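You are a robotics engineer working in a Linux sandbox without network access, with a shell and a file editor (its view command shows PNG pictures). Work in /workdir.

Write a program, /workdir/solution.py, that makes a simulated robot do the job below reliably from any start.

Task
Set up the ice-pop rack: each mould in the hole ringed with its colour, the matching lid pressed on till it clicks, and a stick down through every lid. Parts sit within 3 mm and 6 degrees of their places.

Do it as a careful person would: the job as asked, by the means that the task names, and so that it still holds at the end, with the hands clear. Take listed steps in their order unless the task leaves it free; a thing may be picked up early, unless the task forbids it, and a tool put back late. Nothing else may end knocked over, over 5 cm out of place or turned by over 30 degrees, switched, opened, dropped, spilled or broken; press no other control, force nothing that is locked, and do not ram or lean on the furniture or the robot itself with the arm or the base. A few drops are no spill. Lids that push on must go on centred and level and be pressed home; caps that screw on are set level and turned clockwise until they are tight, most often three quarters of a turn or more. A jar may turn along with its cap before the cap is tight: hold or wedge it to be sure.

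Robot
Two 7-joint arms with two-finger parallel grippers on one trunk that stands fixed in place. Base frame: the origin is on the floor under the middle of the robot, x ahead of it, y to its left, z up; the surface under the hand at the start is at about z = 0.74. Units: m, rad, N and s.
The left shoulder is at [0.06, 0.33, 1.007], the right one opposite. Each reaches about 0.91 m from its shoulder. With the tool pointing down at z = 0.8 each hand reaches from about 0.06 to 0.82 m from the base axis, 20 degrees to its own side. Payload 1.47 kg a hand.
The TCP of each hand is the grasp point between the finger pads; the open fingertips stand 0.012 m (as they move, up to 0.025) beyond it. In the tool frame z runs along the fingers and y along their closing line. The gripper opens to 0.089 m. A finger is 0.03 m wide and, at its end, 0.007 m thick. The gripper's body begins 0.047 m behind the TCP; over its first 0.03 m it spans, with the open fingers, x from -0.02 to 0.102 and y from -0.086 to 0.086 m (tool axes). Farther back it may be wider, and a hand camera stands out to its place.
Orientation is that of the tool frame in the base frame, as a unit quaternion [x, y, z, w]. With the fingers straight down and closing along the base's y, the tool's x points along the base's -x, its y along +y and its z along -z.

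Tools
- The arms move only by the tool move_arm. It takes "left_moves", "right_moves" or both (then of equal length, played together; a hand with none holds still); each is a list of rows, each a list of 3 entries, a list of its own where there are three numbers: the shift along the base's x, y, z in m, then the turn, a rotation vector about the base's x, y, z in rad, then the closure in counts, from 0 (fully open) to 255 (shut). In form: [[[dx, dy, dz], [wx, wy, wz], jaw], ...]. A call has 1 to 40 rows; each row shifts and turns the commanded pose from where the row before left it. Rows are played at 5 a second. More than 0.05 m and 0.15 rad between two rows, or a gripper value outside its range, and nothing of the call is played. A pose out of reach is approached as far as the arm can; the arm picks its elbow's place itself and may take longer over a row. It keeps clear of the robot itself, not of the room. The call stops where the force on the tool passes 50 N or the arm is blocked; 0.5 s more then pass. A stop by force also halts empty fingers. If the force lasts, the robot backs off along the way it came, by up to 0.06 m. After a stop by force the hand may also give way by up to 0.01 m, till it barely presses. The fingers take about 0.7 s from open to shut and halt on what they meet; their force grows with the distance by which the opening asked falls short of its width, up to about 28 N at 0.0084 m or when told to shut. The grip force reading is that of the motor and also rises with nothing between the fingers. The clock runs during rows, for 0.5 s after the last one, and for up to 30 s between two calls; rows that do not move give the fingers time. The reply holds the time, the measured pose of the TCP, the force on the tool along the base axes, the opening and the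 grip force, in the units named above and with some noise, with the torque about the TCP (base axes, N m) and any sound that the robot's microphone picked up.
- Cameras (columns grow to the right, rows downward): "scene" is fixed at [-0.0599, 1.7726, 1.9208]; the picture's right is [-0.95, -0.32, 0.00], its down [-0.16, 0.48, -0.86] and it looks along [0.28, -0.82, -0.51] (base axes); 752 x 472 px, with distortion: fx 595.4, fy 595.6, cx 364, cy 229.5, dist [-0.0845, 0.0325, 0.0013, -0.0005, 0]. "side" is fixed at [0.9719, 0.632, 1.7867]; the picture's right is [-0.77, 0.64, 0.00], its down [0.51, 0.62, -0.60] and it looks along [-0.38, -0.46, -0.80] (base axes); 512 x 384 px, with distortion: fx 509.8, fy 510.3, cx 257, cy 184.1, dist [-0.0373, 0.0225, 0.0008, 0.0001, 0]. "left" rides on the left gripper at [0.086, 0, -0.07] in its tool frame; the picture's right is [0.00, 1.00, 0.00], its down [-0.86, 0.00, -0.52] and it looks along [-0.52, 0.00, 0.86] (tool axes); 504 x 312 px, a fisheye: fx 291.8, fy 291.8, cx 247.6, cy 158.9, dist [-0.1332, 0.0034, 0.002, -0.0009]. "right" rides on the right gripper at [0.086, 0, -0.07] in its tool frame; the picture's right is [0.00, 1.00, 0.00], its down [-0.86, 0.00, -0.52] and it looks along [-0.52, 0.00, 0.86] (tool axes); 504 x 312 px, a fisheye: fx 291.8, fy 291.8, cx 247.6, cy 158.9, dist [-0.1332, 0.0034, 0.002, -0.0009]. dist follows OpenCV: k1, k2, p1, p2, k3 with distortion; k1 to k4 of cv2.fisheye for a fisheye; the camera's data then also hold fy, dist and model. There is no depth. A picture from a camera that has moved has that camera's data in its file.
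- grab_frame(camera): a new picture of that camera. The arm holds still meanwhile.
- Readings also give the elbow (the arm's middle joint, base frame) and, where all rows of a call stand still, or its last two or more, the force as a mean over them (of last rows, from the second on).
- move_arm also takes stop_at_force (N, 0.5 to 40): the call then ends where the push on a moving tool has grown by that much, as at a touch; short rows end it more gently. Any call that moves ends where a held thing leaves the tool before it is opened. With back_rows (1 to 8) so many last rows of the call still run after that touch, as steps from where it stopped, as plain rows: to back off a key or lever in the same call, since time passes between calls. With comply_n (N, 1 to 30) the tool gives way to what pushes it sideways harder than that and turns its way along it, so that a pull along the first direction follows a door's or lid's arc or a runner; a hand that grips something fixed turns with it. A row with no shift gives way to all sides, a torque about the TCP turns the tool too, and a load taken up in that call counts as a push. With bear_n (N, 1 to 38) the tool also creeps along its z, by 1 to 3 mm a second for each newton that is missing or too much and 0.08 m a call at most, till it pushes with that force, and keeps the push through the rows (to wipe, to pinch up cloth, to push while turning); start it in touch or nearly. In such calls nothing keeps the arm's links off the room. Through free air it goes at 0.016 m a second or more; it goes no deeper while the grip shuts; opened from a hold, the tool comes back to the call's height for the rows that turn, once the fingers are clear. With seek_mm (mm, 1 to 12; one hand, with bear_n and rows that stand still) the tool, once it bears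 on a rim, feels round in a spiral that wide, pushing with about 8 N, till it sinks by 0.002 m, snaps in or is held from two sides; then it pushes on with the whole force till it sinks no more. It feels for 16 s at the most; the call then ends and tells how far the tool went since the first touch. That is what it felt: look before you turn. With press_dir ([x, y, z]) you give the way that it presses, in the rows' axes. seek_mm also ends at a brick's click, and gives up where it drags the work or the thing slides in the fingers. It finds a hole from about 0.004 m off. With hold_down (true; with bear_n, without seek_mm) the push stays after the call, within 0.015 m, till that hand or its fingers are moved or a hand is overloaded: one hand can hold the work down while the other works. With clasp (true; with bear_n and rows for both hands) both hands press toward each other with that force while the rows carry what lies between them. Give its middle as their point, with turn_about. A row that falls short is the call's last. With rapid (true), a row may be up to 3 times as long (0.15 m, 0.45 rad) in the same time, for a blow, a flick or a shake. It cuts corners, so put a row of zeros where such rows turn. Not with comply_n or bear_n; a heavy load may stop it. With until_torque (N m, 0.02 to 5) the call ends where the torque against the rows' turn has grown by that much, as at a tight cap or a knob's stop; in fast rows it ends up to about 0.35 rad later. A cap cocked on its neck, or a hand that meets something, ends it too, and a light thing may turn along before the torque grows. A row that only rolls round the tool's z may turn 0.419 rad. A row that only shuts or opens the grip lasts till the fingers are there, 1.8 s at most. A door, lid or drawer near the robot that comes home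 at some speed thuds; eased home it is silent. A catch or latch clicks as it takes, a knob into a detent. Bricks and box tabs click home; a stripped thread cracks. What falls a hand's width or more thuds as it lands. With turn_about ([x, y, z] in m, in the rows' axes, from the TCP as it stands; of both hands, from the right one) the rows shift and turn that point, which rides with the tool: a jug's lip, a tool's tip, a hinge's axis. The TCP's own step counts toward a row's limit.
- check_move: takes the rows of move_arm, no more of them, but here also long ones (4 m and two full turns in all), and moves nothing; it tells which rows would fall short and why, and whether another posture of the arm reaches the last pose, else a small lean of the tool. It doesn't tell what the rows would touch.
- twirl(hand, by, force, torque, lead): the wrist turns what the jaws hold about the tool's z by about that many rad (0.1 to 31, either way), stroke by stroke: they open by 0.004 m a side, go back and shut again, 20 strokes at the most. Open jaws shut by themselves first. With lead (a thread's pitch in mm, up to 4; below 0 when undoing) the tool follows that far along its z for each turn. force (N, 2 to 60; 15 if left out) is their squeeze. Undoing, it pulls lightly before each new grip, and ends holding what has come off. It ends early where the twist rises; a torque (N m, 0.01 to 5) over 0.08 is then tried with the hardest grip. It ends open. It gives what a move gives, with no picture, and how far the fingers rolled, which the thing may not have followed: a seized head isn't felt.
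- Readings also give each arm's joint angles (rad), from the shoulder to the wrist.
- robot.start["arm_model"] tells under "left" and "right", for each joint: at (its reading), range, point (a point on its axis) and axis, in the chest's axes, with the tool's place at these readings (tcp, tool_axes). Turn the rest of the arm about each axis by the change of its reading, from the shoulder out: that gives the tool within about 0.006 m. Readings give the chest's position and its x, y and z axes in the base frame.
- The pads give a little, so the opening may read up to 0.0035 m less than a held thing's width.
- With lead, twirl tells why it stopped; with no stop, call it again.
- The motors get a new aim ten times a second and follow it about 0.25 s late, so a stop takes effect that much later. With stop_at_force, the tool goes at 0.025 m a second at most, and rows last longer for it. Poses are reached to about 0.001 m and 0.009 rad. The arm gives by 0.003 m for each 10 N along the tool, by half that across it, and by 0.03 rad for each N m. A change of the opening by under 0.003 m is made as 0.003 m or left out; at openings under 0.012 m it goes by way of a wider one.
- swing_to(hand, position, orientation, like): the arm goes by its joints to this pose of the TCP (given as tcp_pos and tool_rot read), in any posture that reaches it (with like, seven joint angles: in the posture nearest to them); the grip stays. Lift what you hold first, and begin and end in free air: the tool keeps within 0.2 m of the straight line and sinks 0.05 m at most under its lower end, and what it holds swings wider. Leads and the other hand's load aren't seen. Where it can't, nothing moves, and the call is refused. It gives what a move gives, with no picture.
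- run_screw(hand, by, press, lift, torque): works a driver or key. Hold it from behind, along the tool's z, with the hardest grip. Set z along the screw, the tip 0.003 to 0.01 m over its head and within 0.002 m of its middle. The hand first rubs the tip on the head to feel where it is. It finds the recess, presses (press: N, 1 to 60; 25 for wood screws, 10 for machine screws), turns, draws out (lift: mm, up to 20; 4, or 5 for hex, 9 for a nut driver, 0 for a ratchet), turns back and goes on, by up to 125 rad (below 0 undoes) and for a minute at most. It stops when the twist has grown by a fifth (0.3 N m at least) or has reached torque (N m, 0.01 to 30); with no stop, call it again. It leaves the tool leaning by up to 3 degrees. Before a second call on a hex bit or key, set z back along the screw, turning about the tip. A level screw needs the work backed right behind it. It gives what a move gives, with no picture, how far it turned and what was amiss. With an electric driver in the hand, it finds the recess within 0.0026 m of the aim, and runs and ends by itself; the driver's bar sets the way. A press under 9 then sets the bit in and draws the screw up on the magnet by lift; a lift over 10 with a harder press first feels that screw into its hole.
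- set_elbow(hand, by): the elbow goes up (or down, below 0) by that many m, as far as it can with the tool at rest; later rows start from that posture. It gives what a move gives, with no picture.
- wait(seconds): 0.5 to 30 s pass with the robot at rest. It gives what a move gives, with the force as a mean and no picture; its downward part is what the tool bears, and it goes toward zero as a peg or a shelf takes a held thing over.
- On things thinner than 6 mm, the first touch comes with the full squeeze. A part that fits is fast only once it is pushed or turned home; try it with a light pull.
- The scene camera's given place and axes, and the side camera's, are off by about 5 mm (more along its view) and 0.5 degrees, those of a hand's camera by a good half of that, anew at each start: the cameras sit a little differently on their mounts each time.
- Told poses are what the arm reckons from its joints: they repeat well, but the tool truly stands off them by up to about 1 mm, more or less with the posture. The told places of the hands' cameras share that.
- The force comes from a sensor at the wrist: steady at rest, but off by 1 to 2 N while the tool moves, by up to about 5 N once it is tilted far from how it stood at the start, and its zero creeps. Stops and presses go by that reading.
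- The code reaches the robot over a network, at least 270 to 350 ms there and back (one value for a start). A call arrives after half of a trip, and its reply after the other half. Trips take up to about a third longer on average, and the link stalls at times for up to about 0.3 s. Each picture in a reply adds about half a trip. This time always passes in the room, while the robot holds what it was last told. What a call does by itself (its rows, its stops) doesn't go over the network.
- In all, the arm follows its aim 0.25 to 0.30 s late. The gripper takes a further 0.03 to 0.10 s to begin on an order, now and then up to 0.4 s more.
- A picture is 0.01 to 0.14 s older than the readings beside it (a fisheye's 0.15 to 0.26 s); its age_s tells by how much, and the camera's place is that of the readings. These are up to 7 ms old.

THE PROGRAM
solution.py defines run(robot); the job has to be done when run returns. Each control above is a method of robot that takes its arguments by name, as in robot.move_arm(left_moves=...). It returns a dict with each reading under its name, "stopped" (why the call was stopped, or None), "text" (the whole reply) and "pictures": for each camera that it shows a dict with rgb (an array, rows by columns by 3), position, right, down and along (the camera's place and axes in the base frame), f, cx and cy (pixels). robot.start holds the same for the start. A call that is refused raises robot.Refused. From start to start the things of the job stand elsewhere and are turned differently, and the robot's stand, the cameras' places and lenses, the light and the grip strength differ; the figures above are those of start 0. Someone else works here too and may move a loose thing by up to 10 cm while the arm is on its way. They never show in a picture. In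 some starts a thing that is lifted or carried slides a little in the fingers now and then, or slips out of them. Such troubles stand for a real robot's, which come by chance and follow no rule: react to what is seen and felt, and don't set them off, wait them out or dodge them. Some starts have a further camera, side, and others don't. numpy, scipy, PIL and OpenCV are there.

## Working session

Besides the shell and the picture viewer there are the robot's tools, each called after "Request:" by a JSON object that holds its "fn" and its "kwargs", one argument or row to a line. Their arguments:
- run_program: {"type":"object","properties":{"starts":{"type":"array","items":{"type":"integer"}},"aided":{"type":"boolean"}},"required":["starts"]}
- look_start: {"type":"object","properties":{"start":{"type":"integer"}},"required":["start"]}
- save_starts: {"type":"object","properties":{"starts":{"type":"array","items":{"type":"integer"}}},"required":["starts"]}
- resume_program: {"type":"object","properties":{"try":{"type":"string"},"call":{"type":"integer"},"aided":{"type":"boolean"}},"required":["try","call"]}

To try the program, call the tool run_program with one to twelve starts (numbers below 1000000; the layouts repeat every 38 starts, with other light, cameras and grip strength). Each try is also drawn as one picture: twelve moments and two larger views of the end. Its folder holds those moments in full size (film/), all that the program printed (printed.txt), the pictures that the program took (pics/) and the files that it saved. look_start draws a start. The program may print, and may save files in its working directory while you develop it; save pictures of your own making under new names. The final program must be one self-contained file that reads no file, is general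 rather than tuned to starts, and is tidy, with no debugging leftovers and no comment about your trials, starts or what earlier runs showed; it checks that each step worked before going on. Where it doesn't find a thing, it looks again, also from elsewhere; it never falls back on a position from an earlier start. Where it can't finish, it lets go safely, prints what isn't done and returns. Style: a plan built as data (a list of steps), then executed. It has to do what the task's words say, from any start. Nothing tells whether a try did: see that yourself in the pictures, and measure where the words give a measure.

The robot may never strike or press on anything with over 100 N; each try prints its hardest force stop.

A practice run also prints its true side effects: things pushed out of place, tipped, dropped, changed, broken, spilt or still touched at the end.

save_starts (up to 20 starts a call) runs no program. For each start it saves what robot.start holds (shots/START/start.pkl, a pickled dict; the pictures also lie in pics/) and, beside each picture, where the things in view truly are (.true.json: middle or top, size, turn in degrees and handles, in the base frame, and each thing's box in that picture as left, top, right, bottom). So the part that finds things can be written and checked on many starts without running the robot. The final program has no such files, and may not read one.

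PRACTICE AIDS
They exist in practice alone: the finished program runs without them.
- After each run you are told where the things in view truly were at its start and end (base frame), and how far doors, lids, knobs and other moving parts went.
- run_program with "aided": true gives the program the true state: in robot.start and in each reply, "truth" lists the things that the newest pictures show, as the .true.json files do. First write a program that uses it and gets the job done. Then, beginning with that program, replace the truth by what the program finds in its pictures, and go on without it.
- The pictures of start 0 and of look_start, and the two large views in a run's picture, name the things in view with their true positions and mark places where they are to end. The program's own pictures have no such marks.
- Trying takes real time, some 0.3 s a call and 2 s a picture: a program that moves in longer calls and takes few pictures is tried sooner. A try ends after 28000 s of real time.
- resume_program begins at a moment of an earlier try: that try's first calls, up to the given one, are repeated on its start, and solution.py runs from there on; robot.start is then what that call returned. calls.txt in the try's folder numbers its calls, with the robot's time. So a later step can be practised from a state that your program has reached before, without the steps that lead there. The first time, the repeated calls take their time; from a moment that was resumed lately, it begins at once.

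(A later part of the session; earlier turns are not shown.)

```bash
cd /workdir && cat src/00_head.py src/10_geom.py src/15_arm.py
```

```text
"""Sets up the ice-pop rack: moulds into their holes, lids pressed on, a stick through every lid.

Everything is found with the two hand cameras, by fitting solid models of the parts to the pictures.
"""
import contextlib
import functools
import itertools

import cv2
import numpy as np
from scipy import ndimage
from scipy.optimize import linear_sum_assignment
from scipy.spatial import ConvexHull
from scipy.spatial.distance import cdist
from scipy.spatial.transform import Rotation


class Setback(Exception):
    """A step did not go as meant; the scene has to be looked at again."""


# ----------------------------------------------------------------- geometry

UP = np.array([0.0, 0.0, 1.0])


def rigid(turn=(0, 0, 0), shift=(0, 0, 0)):
    """A 4 x 4 pose from a rotation vector and a shift."""
    pose = np.eye(4)
    pose[:3, :3] = cv2.Rodrigues(np.array(turn, float))[0]
    pose[:3, 3] = shift
    return pose


def level(x, y, z, yaw=0.0):
    return rigid((0, 0, yaw), (x, y, z))


def shifted(pose, shift):
    return rigid(shift=shift) @ pose


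def raised(pose, height):
    return shifted(pose, UP * height)


def twisted(pose, twist, centre):
    """The pose turned about the centre by twist[:3], then shifted by twist[3:]."""
    return rigid(twist[:3], centre + twist[3:]) @ shifted(pose, -centre)


def inverse(pose):
    back = np.eye(4)
    back[:3, :3] = pose[:3, :3].T
    back[:3, 3] = -pose[:3, 3] @ pose[:3, :3]
    return back


def carry(pose, points):
    return np.asarray(points, float) @ pose[:3, :3].T + pose[:3, 3]


def turn_of(matrix):
    return Rotation.from_matrix(matrix[:3, :3]).as_rotvec()


def yaw_of(pose):
    return np.arctan2(pose[1, 0], pose[0, 0])


def lean_of(pose):
    return np.arccos(np.clip(pose[2, 2], -1, 1))


def wrap(angle, period=2 * np.pi):
    return (angle + period / 2) % period - period / 2


def norm(vectors):
    return np.linalg.norm(vectors, axis=-1)


def dot(a, b):
    return np.sum(a * b, axis=-1)


def unit(vectors):
    return vectors / (norm(vectors)[..., None] + 1e-12)


def box(xs, ys, zs):
    return np.array(list(itertools.product(xs, ys, zs)), float)


class Shape:
    """A solid made of turned profiles and convex blocks, with its sharp edges (built in mm)."""

    def __init__(self, contour_only=False):
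        self.contour_only = contour_only
        self.bands = np.zeros((0, 4))
        self.blocks = []
        self.points = np.zeros((0, 3))
        self.tangents = np.zeros((0, 3))
        self.corners = np.zeros((0, 3))

    def middle(self):
        return (self.corners.min(0) + self.corners.max(0)) / 2

    def radius(self):
        return norm(self.corners - self.middle).max()

    def body(self):
        """Some points spread just under the surface."""
        return self.middle + 0.92 * (self.points[::len(self.points) // 40] - self.middle)

    def lathe(self, profile):
        profile = np.array(profile, float) / 1000
        self.bands = np.vstack([self.bands, np.hstack([profile[:-1], profile[1:]])])
        angles = np.linspace(0, 2 * np.pi, 16, endpoint=False)
        for r, z in profile:
            ring = np.c_[r * np.cos(angles), r * np.sin(angles), np.full(16, z)]
            self.corners = np.vstack([self.corners, ring])
        return self

    def block(self, corners):
        corners = np.array(corners, float) / 1000
        self.blocks.append(np.unique(ConvexHull(corners).equations.round(7), axis=0))
        self.corners = np.vstack([self.corners, corners])
        return self

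    def circle(self, r, z, centre=(0, 0), count=48):
        angles = np.linspace(0, 2 * np.pi, count, endpoint=False)
        cos, sin = np.cos(angles), np.sin(angles)
        points = np.c_[centre[0] + r * cos, centre[1] + r * sin, np.full(count, z)]
        return self._edges(points, np.c_[-sin, cos, 0 * cos])

    def line(self, a, b, count):
        a, b = np.array(a, float), np.array(b, float)
        parts = (np.arange(count) + 1.0) / (count + 1)
        return self._edges(a + parts[:, None] * (b - a), np.tile(unit(b - a), (count, 1)))

    def rectangle(self, xs, ys, z, counts):
        for y in ys:
            self.line((xs[0], y, z), (xs[1], y, z), counts[0])
        for x in xs:
            self.line((x, ys[0], z), (x, ys[1], z), counts[1])
        return self

    def _edges(self, points, tangents):
        self.points = np.vstack([self.points, points / 1000])
        self.tangents = np.vstack([self.tangents, tangents])
        return self

    def outline(self, eye):
        """The sharp edges, and the lines where the turned walls curve out of the eye's sight."""
        points, tangents = [self.points], [self.tangents]
        far, bearing = np.hypot(eye[0], eye[1]), np.arctan2(eye[1], eye[0])
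        for r0, z0, r1, z1 in self.bands[self.bands[:, 3] - self.bands[:, 1] > 0.008]:
            cos = (r0 + (r1 - r0) / (z1 - z0) * (eye[2] - z0)) / (far + 1e-9)
            if abs(cos) < 0.95:
                parts = np.linspace(0.1, 0.9, int((z1 - z0) / 0.004) + 2)[:, None]
                for angle in bearing + np.arccos(cos) * np.array([-1, 1]):
                    a = np.array([r0 * np.cos(angle), r0 * np.sin(angle), z0])
                    b = np.array([r1 * np.cos(angle), r1 * np.sin(angle), z1])
                    points.append(a + parts * (b - a))
                    tangents.append(np.tile(unit(b - a), (len(parts), 1)))
        return np.vstack(points), np.vstack(tangents)

    def hit(self, eye, rays):
        """How far along each ray the solid is first met, in ray lengths (inf for a miss)."""
        first = np.full(len(rays), np.inf)
        to_middle = self.middle - eye
        near = (rays @ to_middle) ** 2 > (to_middle @ to_middle - self.radius ** 2) * dot(rays, rays)
        if not near.any():
            return first
        rays, found = rays[near], first[near]
        with np.errstate(all="ignore"):
            for r0, z0, r1, z1 in self.bands:
                if z0 == z1:
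                    t = (z0 - eye[2]) / rays[:, 2]
                    r = norm(eye[:2] + t[:, None] * rays[:, :2])
                    found = np.where((t > 0) & ((r - r0) * (r - r1) <= 0), np.minimum(found, t), found)
                    continue
                slope = (r1 - r0) / (z1 - z0)
                r_eye, r_ray = r0 + slope * (eye[2] - z0), slope * rays[:, 2]
                a = rays[:, 0] ** 2 + rays[:, 1] ** 2 - r_ray ** 2
                b = rays[:, :2] @ eye[:2] - r_eye * r_ray
                root = np.sqrt(b * b - a * (eye[:2] @ eye[:2] - r_eye ** 2))
                for t in ((-b - root) / a, (-b + root) / a):
                    z = eye[2] + t * rays[:, 2]
                    found = np.where((t > 0) & ((z - z0) * (z - z1) <= 0), np.minimum(found, t), found)
            for planes in self.blocks:
                speed = rays @ planes[:, :3].T + 1e-15
                t = -(planes[:, :3] @ eye + planes[:, 3]) / speed
                enter = np.where(speed < 0, t, -np.inf).max(1)
                leave = np.where(speed > 0, t, np.inf).min(1)
                found = np.where((enter > 0) & (enter < leave), np.minimum(found, enter), found)
        first[near] = found
        return first


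def first_hit(solids, eye, rays):
    """The nearest of several (shape, pose) pairs along each ray from the eye."""
    first = np.full(len(rays), np.inf)
    for shape, pose in solids:
        first = np.minimum(first, shape.hit((eye - pose[:3, 3]) @ pose[:3, :3], rays @ pose[:3, :3]))
    return first


# ----------------------------------------------------------------- arms

UPPER_ARM, FOREARM, FOREARM_BEND = 0.2977, 0.3512, np.radians(12.75)
WRIST_OFFSET, TOOL_LENGTH = 0.076, 0.2465
MAX_STRETCH = 0.640
MAX_ROLL = np.radians(145)
OPENINGS = [0.0, 0.004, 0.026, 0.051, 0.061, 0.068, 0.0888]
JAW_COUNTS = [255, 245, 180, 110, 80, 60, 0]
TIP_LENGTHS = [0.025, 0.025, 0.025, 0.0227, 0.0211, 0.0196, 0.0125]
OPEN, SHUT = OPENINGS[-1], OPENINGS[0]


def tip_length(opening):
    """How far the fingertips stand beyond the TCP."""
    return np.interp(opening, OPENINGS, TIP_LENGTHS)


def tool_pose(point, yaw, tilt=0.0):
    """The tool pointing down; a positive tilt swings the fingers away from the camera's side."""
    return level(*point, yaw) @ rigid((0, np.pi - tilt, 0))


def lean_and_yaw(pose):
    """Splits a tool's orientation into a yaw about the vertical and the lean that follows it."""
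    axis = np.cross(-UP, pose[:3, 2])
    lean = unit(axis) * np.arctan2(norm(axis), -pose[2, 2])
    return lean, yaw_of(rigid(-lean) @ pose) + np.pi


class Arm:
    def __init__(self, robot, side):
        start = robot.start
        self.robot, self.side, self.other = robot, side, None
        self.sign = 1 if side == "left" else -1
        self.shoulder = np.add(start["chest position"], start["arm_model"][side]["point"][0])
        self.jaw, self.parked, self.heard, self.misses = OPEN, False, "", []
        self.load, self.hold, self.grasp = None, None, 0.0
        self.read(start)
        self.mount = inverse(self.pose) @ camera_pose(start["pictures"][side])
        self.gains = colour_gains(start["pictures"][side])

    def read(self, reply):
        side = self.side
        self.pose = rigid(Rotation.from_quat(reply[side + "_tool_rot"]).as_rotvec(), reply[side + "_tcp_pos"])
        self.opening = reply[side + "_gripper_width"]
        self.fingers = finger_shape(round(self.opening * 1000))
        self.roll = np.pi + self.sign * reply[side + "_joint angles"][6]
        self.elbow, self.force = np.array(reply[side + "_elbow"]), norm(reply[side + "_force"])
        self.heard += str(reply.get("heard", ""))
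        if self.load:
            self.load.pose = self.pose @ self.hold

    def posture(self, poses):
        """With the elbow up: the stretch from shoulder to wrist, the last joint's roll, the elbow's place,
        and whether the wrist bends the usual way."""
        along = poses[..., :3, 2]
        flange = forearm = poses[..., :3, 3] - TOOL_LENGTH * along - self.shoulder
        for _ in range(3):
            out = unit(forearm - dot(forearm, along)[..., None] * along)
            wrist = flange - WRIST_OFFSET * out
            stretch, way = norm(wrist), unit(wrist)
            up = unit(UP - way[..., 2:] * way)
            cos = (FOREARM ** 2 + stretch ** 2 - UPPER_ARM ** 2) / (2 * FOREARM * stretch)
            drop = np.arccos(np.clip(cos, -1, 1))[..., None]
            forearm = way * np.cos(drop + FOREARM_BEND) - up * np.sin(drop + FOREARM_BEND)
        roll = np.arctan2(dot(out, -poses[..., :3, 1]), dot(out, -poses[..., :3, 0])) % (2 * np.pi)
        elbow = self.shoulder + wrist - FOREARM * (way * np.cos(drop) - up * np.sin(drop))
        bend = along - dot(along, forearm)[..., None] * forearm
        return stretch, roll, elbow, (norm(bend) > 0.25) & (bend[..., 2] < 0.1 * norm(bend))

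    def reaches(self, poses):
        stretch, roll, _, usual = self.posture(poses)
        flange = poses[..., :3, 3] - TOOL_LENGTH * poses[..., :3, 2]
        off_trunk = (flange[..., 0] > 0.16) | (flange[..., 1] * self.sign > 0.1)
        return usual & off_trunk & (stretch > 0.27) & (stretch < MAX_STRETCH) & (abs(roll - np.pi) < MAX_ROLL)

    def bearing(self, point):
        return np.arctan2(point[1] - self.shoulder[1], point[0] - self.shoulder[0])

    def drawn_in(self, pose):
        """The pose, moved level toward the shoulder as far as it takes to be within reach."""
        for _ in range(4):
            excess = self.posture(pose)[0] - MAX_STRETCH
            if excess > 0:
                pose = shifted(pose, excess * unit((self.shoulder - pose[:3, 3]) * (1, 1, 0)))
        return pose

    def path(self, waypoints, stride=0.04):
        """Poses a row apart through the waypoints, turning the way that the last joint allows."""
        def coordinates(pose, roll):
            lean, yaw = lean_and_yaw(pose)
            return np.r_[pose[:3, 3], lean, roll + wrap(yaw - self.bearing(pose[:3, 3]) - roll)]

        poses, here = [], coordinates(self.pose, self.roll)
        for waypoint in waypoints:
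            there = coordinates(waypoint, self.posture(waypoint)[1])
            swing = self.bearing(there) - self.bearing(here) + there[6] - here[6]
            turn = np.hypot(swing, norm(there[3:6] - here[3:6]))
            count = int(max(norm(there[:3] - here[:3]) / stride, turn / 0.12)) + 1
            for part in np.arange(1, count + 1) / count:
                c = here + part * (there - here)
                pose = tool_pose(c[:3], c[6] + self.bearing(c))
                pose[:3, :3] = rigid(c[3:6])[:3, :3] @ pose[:3, :3]
                poses.append(self.drawn_in(pose))
            here = there
        return poses

    def call(self, tool, **arguments):
        """Uses one of the robot's tools and reads the reply; tells why the call was stopped, if it was."""
        try:
            reply = getattr(self.robot, tool)(**arguments)
        except self.robot.Refused as refusal:
            raise Setback(f"{tool} was refused: {refusal}") from refusal
        self.read(reply)
        if self.load and self.opening < self.grasp / 2:
            lost, self.load = self.load, None
            lost.lose()
            raise Setback(f"the {lost} slipped out of the fingers")
        return reply["stopped"] or ""

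    def steps(self, poses):
        """The shift and the turn that lead to each of the poses from the one before."""
        return [(b[:3, 3] - a[:3, 3], turn_of(b @ inverse(a))) for a, b in zip([self.pose] + poses, poses)]

    def can_go(self, pose):
        """Whether the arm gets to the pose without meeting its limits or the other arm."""
        rows = [[shift.tolist(), turn.tolist(), 0] for shift, turn in self.steps(self.path([pose])[::-3][::-1])]
        with contextlib.suppress(self.robot.Refused):
            return "fall short" not in self.robot.check_move(**{self.side + "_moves": rows})["text"]
        return False

    def play(self, poses, hold=1, **options):
        """Sends the poses as rows, and some rows that stand still."""
        counts = int(round(np.interp(self.jaw, OPENINGS, JAW_COUNTS)))
        rows = []
        for shift, turn in self.steps(poses):
            count = int(max(norm(shift) / 0.049, norm(turn) / 0.147)) + 1
            rows += [[(shift / count).tolist(), (turn / count).tolist(), counts]] * count
        rows += [[[0, 0, 0], [0, 0, 0], counts]] * hold
        for first in range(0, len(rows), 40):
            stopped = self.call("move_arm", **{self.side + "_moves": rows[first:first + 40]}, **options)
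            if stopped:
                return stopped
        return ""

    def is_at(self, pose, tolerance):
        return norm((pose - self.pose)[:3, 3]) < tolerance and norm(turn_of(pose @ inverse(self.pose))) < 15 * tolerance

    def go(self, *waypoints, stride=0.04):
        """Goes through the waypoints, and makes sure that it has come to the last."""
        end = self.drawn_in(waypoints[-1])
        for _ in range(3):
            if self.is_at(end, 0.002):
                return
            stopped = self.play(self.path(waypoints, stride), hold=2)
            if stopped and "left the tool" not in stopped:
                raise Setback(stopped)
            if self.force > 12:
                raise Setback(f"the {self.side} hand presses on something")
            if not stopped:
                waypoints = waypoints[-1:]
        if not self.is_at(end, 0.006):
            raise Setback(f"the {self.side} arm does not get there")

    def raise_elbow(self):
        sag = self.posture(self.pose)[2][2] - self.elbow[2]
        if sag > 0.02:
            with contextlib.suppress(self.robot.Refused):
                self.read(self.robot.set_elbow(hand=self.side, by=float(sag + 0.01)))

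    def settle(self, target):
        """Goes to a pose nearby and takes out what error is left, in damped steps since the joints overshoot."""
        self.go(target, stride=0.015)
        for _ in range(2):
            if not self.is_at(target, 0.0006):
                self.play([shifted(target, 0.35 * (self.pose - target)[:3, 3])], hold=2)

    def feel(self, target, force=4.0, stride=0.005):
        """Moves slowly toward the target and stops at a touch; gives the distance that is left."""
        stopped = self.play(self.path([target], stride), stop_at_force=force)
        if stopped and "force" not in stopped:
            raise Setback(stopped)
        return norm((target - self.pose)[:3, 3])

    def descend(self, target, by_touch):
        if by_touch and self.feel(target, 6.0) > 0.01:
            raise Setback(f"the {self.side} hand met something on its way down")
        self.go(target, stride=0.03)

    def set_jaw(self, opening):
        self.jaw = opening
        self.play([], hold=3)

    def seek(self):
        """Bears down lightly and feels round in a spiral till the held part sinks."""
        self.play([], hold=8, bear_n=10, press_dir=[0, 0, -1], seek_mm=4)

    @property
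    def clicked(self):
        return "snap" in self.heard or "click" in self.heard
```

```bash
cd /workdir && cat src/70_job.py
```

```text
# ----------------------------------------------------------------- moving about and looking

# Where the left hand looks from (x, y, yaw in degrees); the right hand mirrors it.
LOOKOUTS = [(0.58, 0.17, 35), (0.56, 0.15, 125), (0.58, 0.15, 215), (0.54, 0.17, 295)]
FURTHER_LOOKOUTS = [(0.5, 0.42, 90), (0.62, 0.45, 190), (0.42, 0.2, 240), (0.68, 0.3, 315)]
LOOKOUT_HEIGHT = 1.05
CLEAR_HEIGHT = TABLE + 0.145


def close_up(point, yaw):
    return tool_pose((*point[:2], CLEAR_HEIGHT + 0.04), yaw) @ rigid(shift=(0.04, 0, 0))


class Crew:
    """The two arms, of which one works over the table while the other waits at its side."""

    def __init__(self, robot):
        self.scene = Scene(robot)
        self.first_views = [View(robot.start["pictures"][arm.side], arm) for arm in self.scene.arms]

    def kept_clear(self, arm, pose):
        """The pose, drawn toward the shoulder till the hand can turn there without touching anything tall."""
        for _ in range(8):
            if pose[0, 3] > 0.6 and self.scene.room_at(pose[:3, 3]) < 0.13:
                pose = shifted(pose, 0.02 * unit((arm.shoulder - pose[:3, 3]) * (1, 1, 0)))
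        return pose

    def travel(self, arm, target, jaw=None, cramped=False):
        """Goes up, across above everything on the table, and down to the target; by touch if it is cramped there."""
        points = np.vstack([finger_points(SHUT), body_points(OPEN)])
        if arm.load:
            points = np.vstack([points, carry(arm.hold, arm.load.shape.corners)])
        hang = max(-(points @ pose[2, :3]).min() for pose in (arm.pose, target))
        ends = [raised(pose, max(0, CLEAR_HEIGHT + max(hang, 0.04) - pose[2, 3])) for pose in (arm.pose, target)]
        arm.parked = False
        if jaw is not None:
            arm.go(ends[0])
            arm.jaw = jaw
        arm.go(ends[0], self.kept_clear(arm, ends[0]), self.kept_clear(arm, ends[1]), ends[1])
        arm.raise_elbow()
        arm.descend(target, cramped)

    def park(self, arm):
        if not arm.parked:
            point = np.array([0.38, 0.52 * arm.sign, LOOKOUT_HEIGHT])
            self.travel(arm, tool_pose(point, arm.bearing(point) + np.clip(arm.roll, 1.6, 4.7)))
            arm.parked = True

    def post_watch(self, arm):
        """Brings the other hand to where it sees the held part from the side, as squarely as it can."""
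        other, places = arm.other, []
        for azimuth, askance in itertools.product(np.radians(np.arange(30, 181, 15)) * other.sign, (0, -0.6, 0.6)):
            side = np.array([np.cos(azimuth), np.sin(azimuth), 0.0])
            pose = tool_pose((0, 0, 0), azimuth + np.pi + askance, 0.5)
            pose = shifted(pose, arm.load.middle + 0.31 * side + 0.17 * UP - carry(pose, other.mount[:3, 3]))
            hands = carry(pose, body_points(OPEN)), carry(arm.pose, body_points(arm.opening))
            if other.reaches(pose) and self.scene.room_at(hands[0]).min() > 0.03 and cdist(*hands).min() > 0.07:
                places.append((abs(side @ arm.pose[:3, 1]) + 0.4 * abs(side[1]) - 0.1 * abs(askance), pose))
        for _, pose in sorted(places, key=lambda place: -place[0]):
            if other.can_go(pose):
                with contextlib.suppress(Setback):
                    self.travel(other, pose, OPEN)
                return

    def look_from(self, arm, poses):
        """Views from poses that are given in the order of their yaw."""
        self.park(arm.other)
        views = []
        for pose in sorted(poses, key=lambda pose: arm.posture(pose)[1], reverse=bool(arm.roll > np.pi)):
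            self.travel(arm, arm.drawn_in(self.kept_clear(arm, pose)), OPEN)
            views.append(self.scene.look(arm))
        return views

    def look_round(self, lookouts):
        return [view for arm in sorted(self.scene.arms, key=lambda arm: arm.parked) for view in self.look_from(
            arm, [tool_pose((x, y * arm.sign, LOOKOUT_HEIGHT), np.radians(yaw * arm.sign)) for x, y, yaw in lookouts])]

    def nearer_arm(self, point):
        return min(self.scene.arms, key=lambda arm: norm(point - arm.shoulder) + 0.05 * arm.parked)

    def look_at(self, point):
        """Close views of the point from three sides."""
        arm = self.nearer_arm(point)
        return self.look_from(arm, [close_up(point, arm.bearing(point) + roll) for roll in np.radians([70, 180, 290])])

    def look_into(self, place):
        """A close view of a place in the rack from a new side, aslant so that a stick shows its face and its lean."""
        arm = self.nearer_arm(place[:3, 3])
        poses = np.array([close_up(place[:3, 3], yaw_of(place) + yaw) for yaw in np.radians([45, 135, 225, 315])])
        stretch, roll = arm.posture(poses)[:2]
        effort = 40 * np.maximum(stretch, MAX_STRETCH) + abs(roll - arm.roll) + 9 * (abs(roll - np.pi) > 2.4)
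        effort += [9 * arm.is_at(arm.drawn_in(self.kept_clear(arm, pose)), 0.005) for pose in poses]
        return self.look_from(arm, [poses[effort.argmin()]])

    def confirm(self, part, colour, views=()):
        """Checks that the part sits in that hole, if need be from close by; if it does not, it counts as lost."""
        scene = self.scene
        place = scene.place_of(part.kind, colour)
        if views and scene.sits(part, colour, views) or scene.sits(part, colour, self.look_into(place)):
            scene.seated[part] = colour
        else:
            scene.seated.pop(part, None)
            part.lose()
        return part in scene.seated

    def inspect(self, colour):
        """Checks from close by that what went last into that hole is still in place."""
        part = self.scene.topmost().get(colour)
        if part:
            self.confirm(part, colour)

    def hunt(self, part, views):
        """Looks for a part however it may lie, first where it was lost, and checks each find from close by."""
        scene, spot = self.scene, part.lost_at
        for colour in scene.open_lids() if part.kind == "stick" and spot is not None else ():
            near = norm((scene.lids[colour].middle - spot)[:2]) < 0.07
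            if near and self.confirm(part, colour) and self.confirm(part, colour):
                return
        others, decoys, fits = scene.things(part), [], [(PLAUSIBLE, None)]
        for _ in range(4):
            if spot is None:
                _, part.pose = search(views, part, others + decoys, anyhow=True, near=part.lost_at)
                if part.pose is None:
                    break
                spot = part.middle
                decoys.append(Thing(part.kind, part.colour, part.pose))
            close = self.look_at(spot)
            _, part.pose = search(close, part, others, anyhow=True, near=spot, elsewhere=0.0)
            if part.pose is not None:
                fits.append(polish(close, part, others))
                decoys.append(Thing(part.kind, part.colour, fits[-1][1]))
                if fits[-1][0] > BEYOND_DOUBT:
                    break
            views, spot = views + close, None
        part.pose = max(fits, key=lambda fit: fit[0])[1]

    def survey(self):
        """Brings the scene up to date, going to further places while something is missing."""
        scene, views, self.first_views = self.scene, self.first_views, []
        for lookouts in LOOKOUTS, FURTHER_LOOKOUTS:
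            views += self.look_round(lookouts)
            if scene.rack.pose is None:
                scene.first_sight(views)
            elif lookouts is LOOKOUTS:
                scene.take_stock(views)
            for part in scene.parts:
                if part.pose is None and scene.rack.pose is not None:
                    self.hunt(part, views)
            for colour, part in scene.topmost().items():
                if part.kind != "stick" and not scene.covered(part) and not self.confirm(part, colour, views):
                    self.hunt(part, views)
            if all(part.pose is not None for part in scene.parts):
                break
        if scene.rack.pose is None:
            raise Setback("the rack is nowhere to be seen")
        scene.map_room(views)


# ----------------------------------------------------------------- handling

HOVER, LAST_LOOK, AIM_HEIGHT = 0.075, 0.03, 0.013
ENTRY = {"mould": 0.05, "lid": 0.01, "stick": 0.081}
LID_TOP, PRESS_OPENING = 0.012, 0.041
SLIDES = list(itertools.product((0, -1, 1, -2, 2), (0, -2, 2)))
ATTEMPTS = 5


def held_spread(arm, scale):
    """The ways that a part can sit differently between the pads; the scale widens those in which it can slide."""
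    part, none = arm.load, np.zeros(3)
    closing, axis = arm.pose[:3, 1], part.pose[:3, 2]
    across = np.cross(closing, axis)
    lever = part.middle - carry(arm.pose, (0, 0, 0.015))
    turns = [0.01 * scale * closing, 0.006 * across, (0.04 if part.kind == "lid" else 0.005) * axis]
    shifts = [0.0003 * scale * axis, (0.0006 + 0.0002 * scale) * across, 0.0005 * closing]
    return np.array([np.r_[turn, np.cross(turn, lever)] for turn in turns] + [np.r_[none, s] for s in shifts]).T


class Job(Crew):
    def __init__(self, robot):
        super().__init__(robot)
        self.fresh, self.silent_lids = False, []

    def locate(self, arm, part):
        """Checks in a new picture that the part and its neighbours are where they were, and fits it anew."""
        scene, view, expected = self.scene, self.scene.look(arm), part.pose
        stand = scene.stand_of(part) if part.kind == "stick" else None
        if not (scene.track(stand, [view]) if stand else refine([view], part, scene.things(), any_spin=True) > FOUND / 2):
            part.lose()
            raise Setback(f"the {part} is not where it was")
        if part.apart(expected) > 0.015:
            raise Setback(f"the {part} lies otherwise than it seemed")
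        moved = None if self.fresh else scene.moved_part(view)
        if moved:
            raise Setback(f"the {moved} is not where it was")

    def drag(self, plan):
        """Draws a lying stick away from what hems it in, and looks where it has got to."""
        arm, stick = plan.arm, plan.part
        to_tool = inverse(stick.pose) @ plan.tool
        self.park(arm.other)
        arm.misses.append(plan.tool)
        self.travel(arm, raised(plan.tool, HOVER), SHUT, plan.cost > CRAMPED)
        self.locate(arm, stick)
        arm.feel(raised(stick.pose @ to_tool, 0.006), 3.0)
        arm.feel(raised(stick.pose @ to_tool, -0.006), 3.0, 0.002)
        arm.play(arm.path([shifted(arm.pose, plan.shift)], 0.005), bear_n=5, press_dir=[0, 0, -1])
        arm.go(raised(arm.pose, HOVER), stride=0.025)
        stick.pose = shifted(stick.pose, plan.shift)
        stick.lose()
        self.hunt(stick, [])
        if stick.pose is None:
            raise Setback(f"the {stick} is not where it was drawn to")

    def pick(self, route):
        arm, part, grip = route.arm, route.part, route.grip
        to_tool = inverse(route.hold)
        self.park(arm.other)
        arm.misses.append(part.pose @ to_tool)
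        self.travel(arm, raised(part.pose @ to_tool, HOVER), grip.opening, route.cost > CRAMPED)
        self.locate(arm, part)
        arm.descend(raised(part.pose @ to_tool, LAST_LOOK), route.cost > CRAMPED)
        self.locate(arm, part)
        if grip.skims:
            arm.feel(raised(part.pose @ to_tool, 0.005), 3.0)
            left = arm.feel(raised(part.pose @ to_tool, -0.008), 2.0, 0.001) - 0.008
        else:
            left = arm.feel(part.pose @ to_tool, 4.0, 0.006)
        if left > 0.004:
            raise Setback(f"the fingers met something on their way to the {part}")
        arm.set_jaw(max(grip.width - 0.003, SHUT) if grip.skims else SHUT)
        if abs(arm.opening - grip.width) > 0.0035 or arm.opening < arm.jaw + 0.0008:
            raise Setback(f"the fingers did not close on the {part}")
        astray = np.eye(4) if grip.skims and left > -0.005 else inverse(arm.pose) @ part.pose @ to_tool
        arm.hold = rigid(turn_of(astray) * (0, 1, 0), astray[:3, 3] * (1, 0, 1)) @ route.hold
        route.start, arm.load, arm.grasp = part.pose, part, arm.opening
        arm.go(*(shifted(arm.pose, shift) for shift in way_up(self.scene, part) if shift.any()), stride=0.02)
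        arm.jaw = SHUT
        arm.misses.pop()

    def check_load(self, arm, views):
        """Finds how the part sits in the fingers now; a slide has to show clearly, and a stick's from the side."""
        part, others, expected, middle = arm.load, self.scene.things(), arm.load.pose, arm.load.middle
        wide = held_spread(arm, 10)
        adjust(views, {part: held_spread(arm, 1)}, others)
        fits = [(edge_support(views, part, others) + 0.04, part.pose)]
        for turn, shift in SLIDES if part.kind != "stick" or len(views) > 1 else ():
            part.pose = twisted(expected, turn * wide[:, 0] + shift * wide[:, 3], middle)
            snap(views[-1:], part, others, wide * (0.3, 1, 1, 1, 1, 1), reach=24)
            snap(views[-1:], part, others, held_spread(arm, 4))
            adjust(views, {part: held_spread(arm, 4)}, others)
            if part.apart(expected) > 0.002:
                fits.append((edge_support(views, part, others) - 4 * part.apart(expected), part.pose))
        part.pose = max(fits, key=lambda fit: fit[0])[1]
        arm.hold = inverse(arm.pose) @ part.pose

    def aim(self, arm, in_rack):
        """Brings the held part just above its place, going by pictures of both; gives the tool's pose at that place."""
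        part = arm.load
        for _ in range(4):
            before = part.pose
            self.check_load(arm, self.scene.rack_views(arm))
            target = self.scene.rack.pose @ in_rack @ inverse(arm.hold)
            arm.go(raised(target, ENTRY[part.kind] + AIM_HEIGHT), stride=0.015)
            if part.apart(before) < 0.003:
                break
        return target

    def lower_mould(self, arm, target):
        arm.settle(raised(target, ENTRY["mould"] + 0.005))
        return arm.feel(raised(target, 0.0005), 4.0) < 0.012

    def lower_lid(self, arm, target):
        arm.settle(raised(target, ENTRY["lid"] + 0.002))
        if arm.feel(target, 3.0, 0.002) > 0.0045:
            arm.seek()
        return arm.pose[2, 3] - target[2, 3] < 0.0045 and norm((target - arm.pose)[:2, 3]) < 0.005

    def lower_stick(self, arm, target):
        arm.settle(raised(target, ENTRY["stick"] + 0.004))
        return arm.feel(raised(target, 0.001), 2.5, 0.004) < 0.012

    def press_home(self, arm, lid, tilt):
        """Presses on the lid's ring with both fingertips, harder and harder, till it clicks."""
        seat = self.scene.place_of("lid", lid.colour)[:3, 3]
        on_top = level(*seat, yaw_of(arm.pose @ rigid((0, tilt - np.pi, 0)))) @ fingers_at((0, LID_TOP), tilt, PRESS_OPENING)
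        arm.go(raised(on_top, 0.012), stride=0.025)
        arm.set_jaw(PRESS_OPENING)
        arm.feel(raised(on_top, -0.004), 3.0, 0.003)
        for force in 18, 30, 40:
            if not arm.clicked:
                arm.feel(raised(arm.pose, -0.025), force, 0.001)

    def let_go(self, arm, opening):
        arm.load = None
        arm.set_jaw(opening)

    def put(self, route):
        """Brings the held part into the rack, lets go of it and checks that it sits."""
        scene, arm, part = self.scene, route.arm, route.part
        lower = {"mould": self.lower_mould, "lid": self.lower_lid, "stick": self.lower_stick}[part.kind]
        in_rack, arm.heard = inverse(scene.rack.pose) @ route.goal, ""
        arm.misses.append(route.goal @ inverse(arm.hold))
        self.travel(arm, raised(route.goal @ inverse(arm.hold), ENTRY[part.kind] + AIM_HEIGHT))
        for _ in range(3):
            if part.kind == "stick":
                self.post_watch(arm)
            target = self.aim(arm, in_rack)
            self.park(arm.other)
            if lower(arm, target):
                break
            arm.go(raised(target, ENTRY[part.kind] + AIM_HEIGHT), stride=0.025)
        else:
            raise Setback(f"the {part} does not go into its place")
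        self.let_go(arm, route.grip.opening)
        if part.kind == "lid" and not arm.clicked:
            self.press_home(arm, part, route.grip.tilt)
        arm.go(raised(arm.pose, HOVER), stride=0.025)
        if part.kind == "lid" and not arm.clicked:
            self.silent_lids.append(part)
            if self.silent_lids.count(part) < 3:
                raise Setback(f"the {part} did not click")
        elif part in self.silent_lids:
            self.silent_lids = [lid for lid in self.silent_lids if lid is not part]
        if not self.confirm(part, route.colour, () if part.kind == "stick" else scene.rack_views(arm)):
            raise Setback(f"the {part} does not sit at its place")
        arm.misses.pop()

    def set_down(self, route, pose):
        """Lowers the held part onto the table at the pose, and lets go of it where it touches."""
        arm, part = route.arm, route.part
        height = max(lift_height(self.scene, part, pose), 0.05)
        self.park(arm.other)
        self.travel(arm, raised(pose @ inverse(arm.hold), height))
        self.check_load(arm, [self.scene.look(arm)])
        target = pose @ inverse(arm.hold)
        arm.settle(raised(target, height))
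        early = arm.feel(raised(target, 0.004), 3.0) > 0.006
        if not early:
            arm.feel(raised(target, -0.003), 2.5, 0.002)
        self.let_go(arm, route.grip.opening)
        part.pose = pose
        arm.go(raised(arm.pose, HOVER), stride=0.025)
        if early:
            part.lose()
            raise Setback(f"the {part} sat askew in the fingers")

    def next_plan(self, kind, colour):
        scene = self.scene
        if kind != "stick":
            part = (scene.moulds if kind == "mould" else scene.lids)[colour]
            return plan_carry(scene, part, [colour]) if part.pose is not None else None
        colours = scene.open_lids()
        sticks = [stick for stick in scene.sticks if stick.pose is not None and stick not in scene.seated]
        strays = [stick for stick in sticks if not scene.stand_of(stick) and stick.tries < ATTEMPTS]
        if strays:
            return plan_carry(scene, strays[0], colours)
        return plan_carry(scene, choose_stick(scene, sticks, colours, colour), [colour]) if sticks else None

    def carry_out(self, plan):
        if isinstance(plan, Drag):
            self.drag(plan)
            return
        self.pick(plan)
        if plan.colour:
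            self.put(plan)
        else:
            self.set_down(plan, plan.goal)

    def recover(self, plan):
        """Lays down what is still held, draws the hand up and looks at everything again."""
        if plan:
            plan.part.tries += 1
        if isinstance(plan, Route):
            with contextlib.suppress(Setback):
                if plan.arm.load:
                    self.set_down(plan, plan.way_out(self.scene))
            self.let_go(plan.arm, max(plan.grip.opening, min(plan.arm.opening + 0.01, OPEN)))
        self.survey()
        self.fresh = True

    def fit(self, kind, colour):
        """Works on one step of the plan till it is done, or has gone wrong too often."""
        scene, setbacks = self.scene, 0
        below = {"lid": "mould", "stick": "lid"}.get(kind)
        for _ in range(3 * ATTEMPTS):
            if scene.has(kind, colour) or below and not scene.has(below, colour) or setbacks == ATTEMPTS:
                return
            plan = None
            try:
                plan = self.next_plan(kind, colour)
                if plan is None:
                    return
                self.carry_out(plan)
                self.fresh = False
            except Setback as why:
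                print(f"{colour} {kind}: {why}; looking again")
                setbacks += 1
                self.recover(plan)

    def stand_down(self):
        """Leaves nothing in the hands, and the hands clear of the table."""
        for arm in self.scene.arms:
            with contextlib.suppress(Setback):
                if arm.load:
                    arm.feel(raised(arm.pose, TABLE - arm.load.heights[0]))
            with contextlib.suppress(Setback):
                if arm.load:
                    self.let_go(arm, min(arm.opening + 0.016, OPEN))
                self.park(arm)


# ----------------------------------------------------------------- the plan

ROUNDS = 3
PLACINGS = [(kind, colour) for kind in ("mould", "lid", "stick") for colour in HOLES]
PLAN = [("survey",), *(("fit", kind, colour) for kind, colour in PLACINGS), *(("inspect", colour) for colour in HOLES)]


def run(robot):
    job = Job(robot)
    for _ in range(ROUNDS):
        try:
            for name, *arguments in PLAN:
                getattr(job, name)(*arguments)
        except Setback as why:
            print(f"interrupted: {why}")
        job.stand_down()
        undone = [placing for placing in PLACINGS if not job.scene.has(*placing)]
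        if not undone:
            break
    for kind, colour in undone:
        print(f"not done: the {kind} for the {colour} hole is not in place")
    for lid in set(job.silent_lids):
        print(f"not sure: no click was heard from the {lid}")
```

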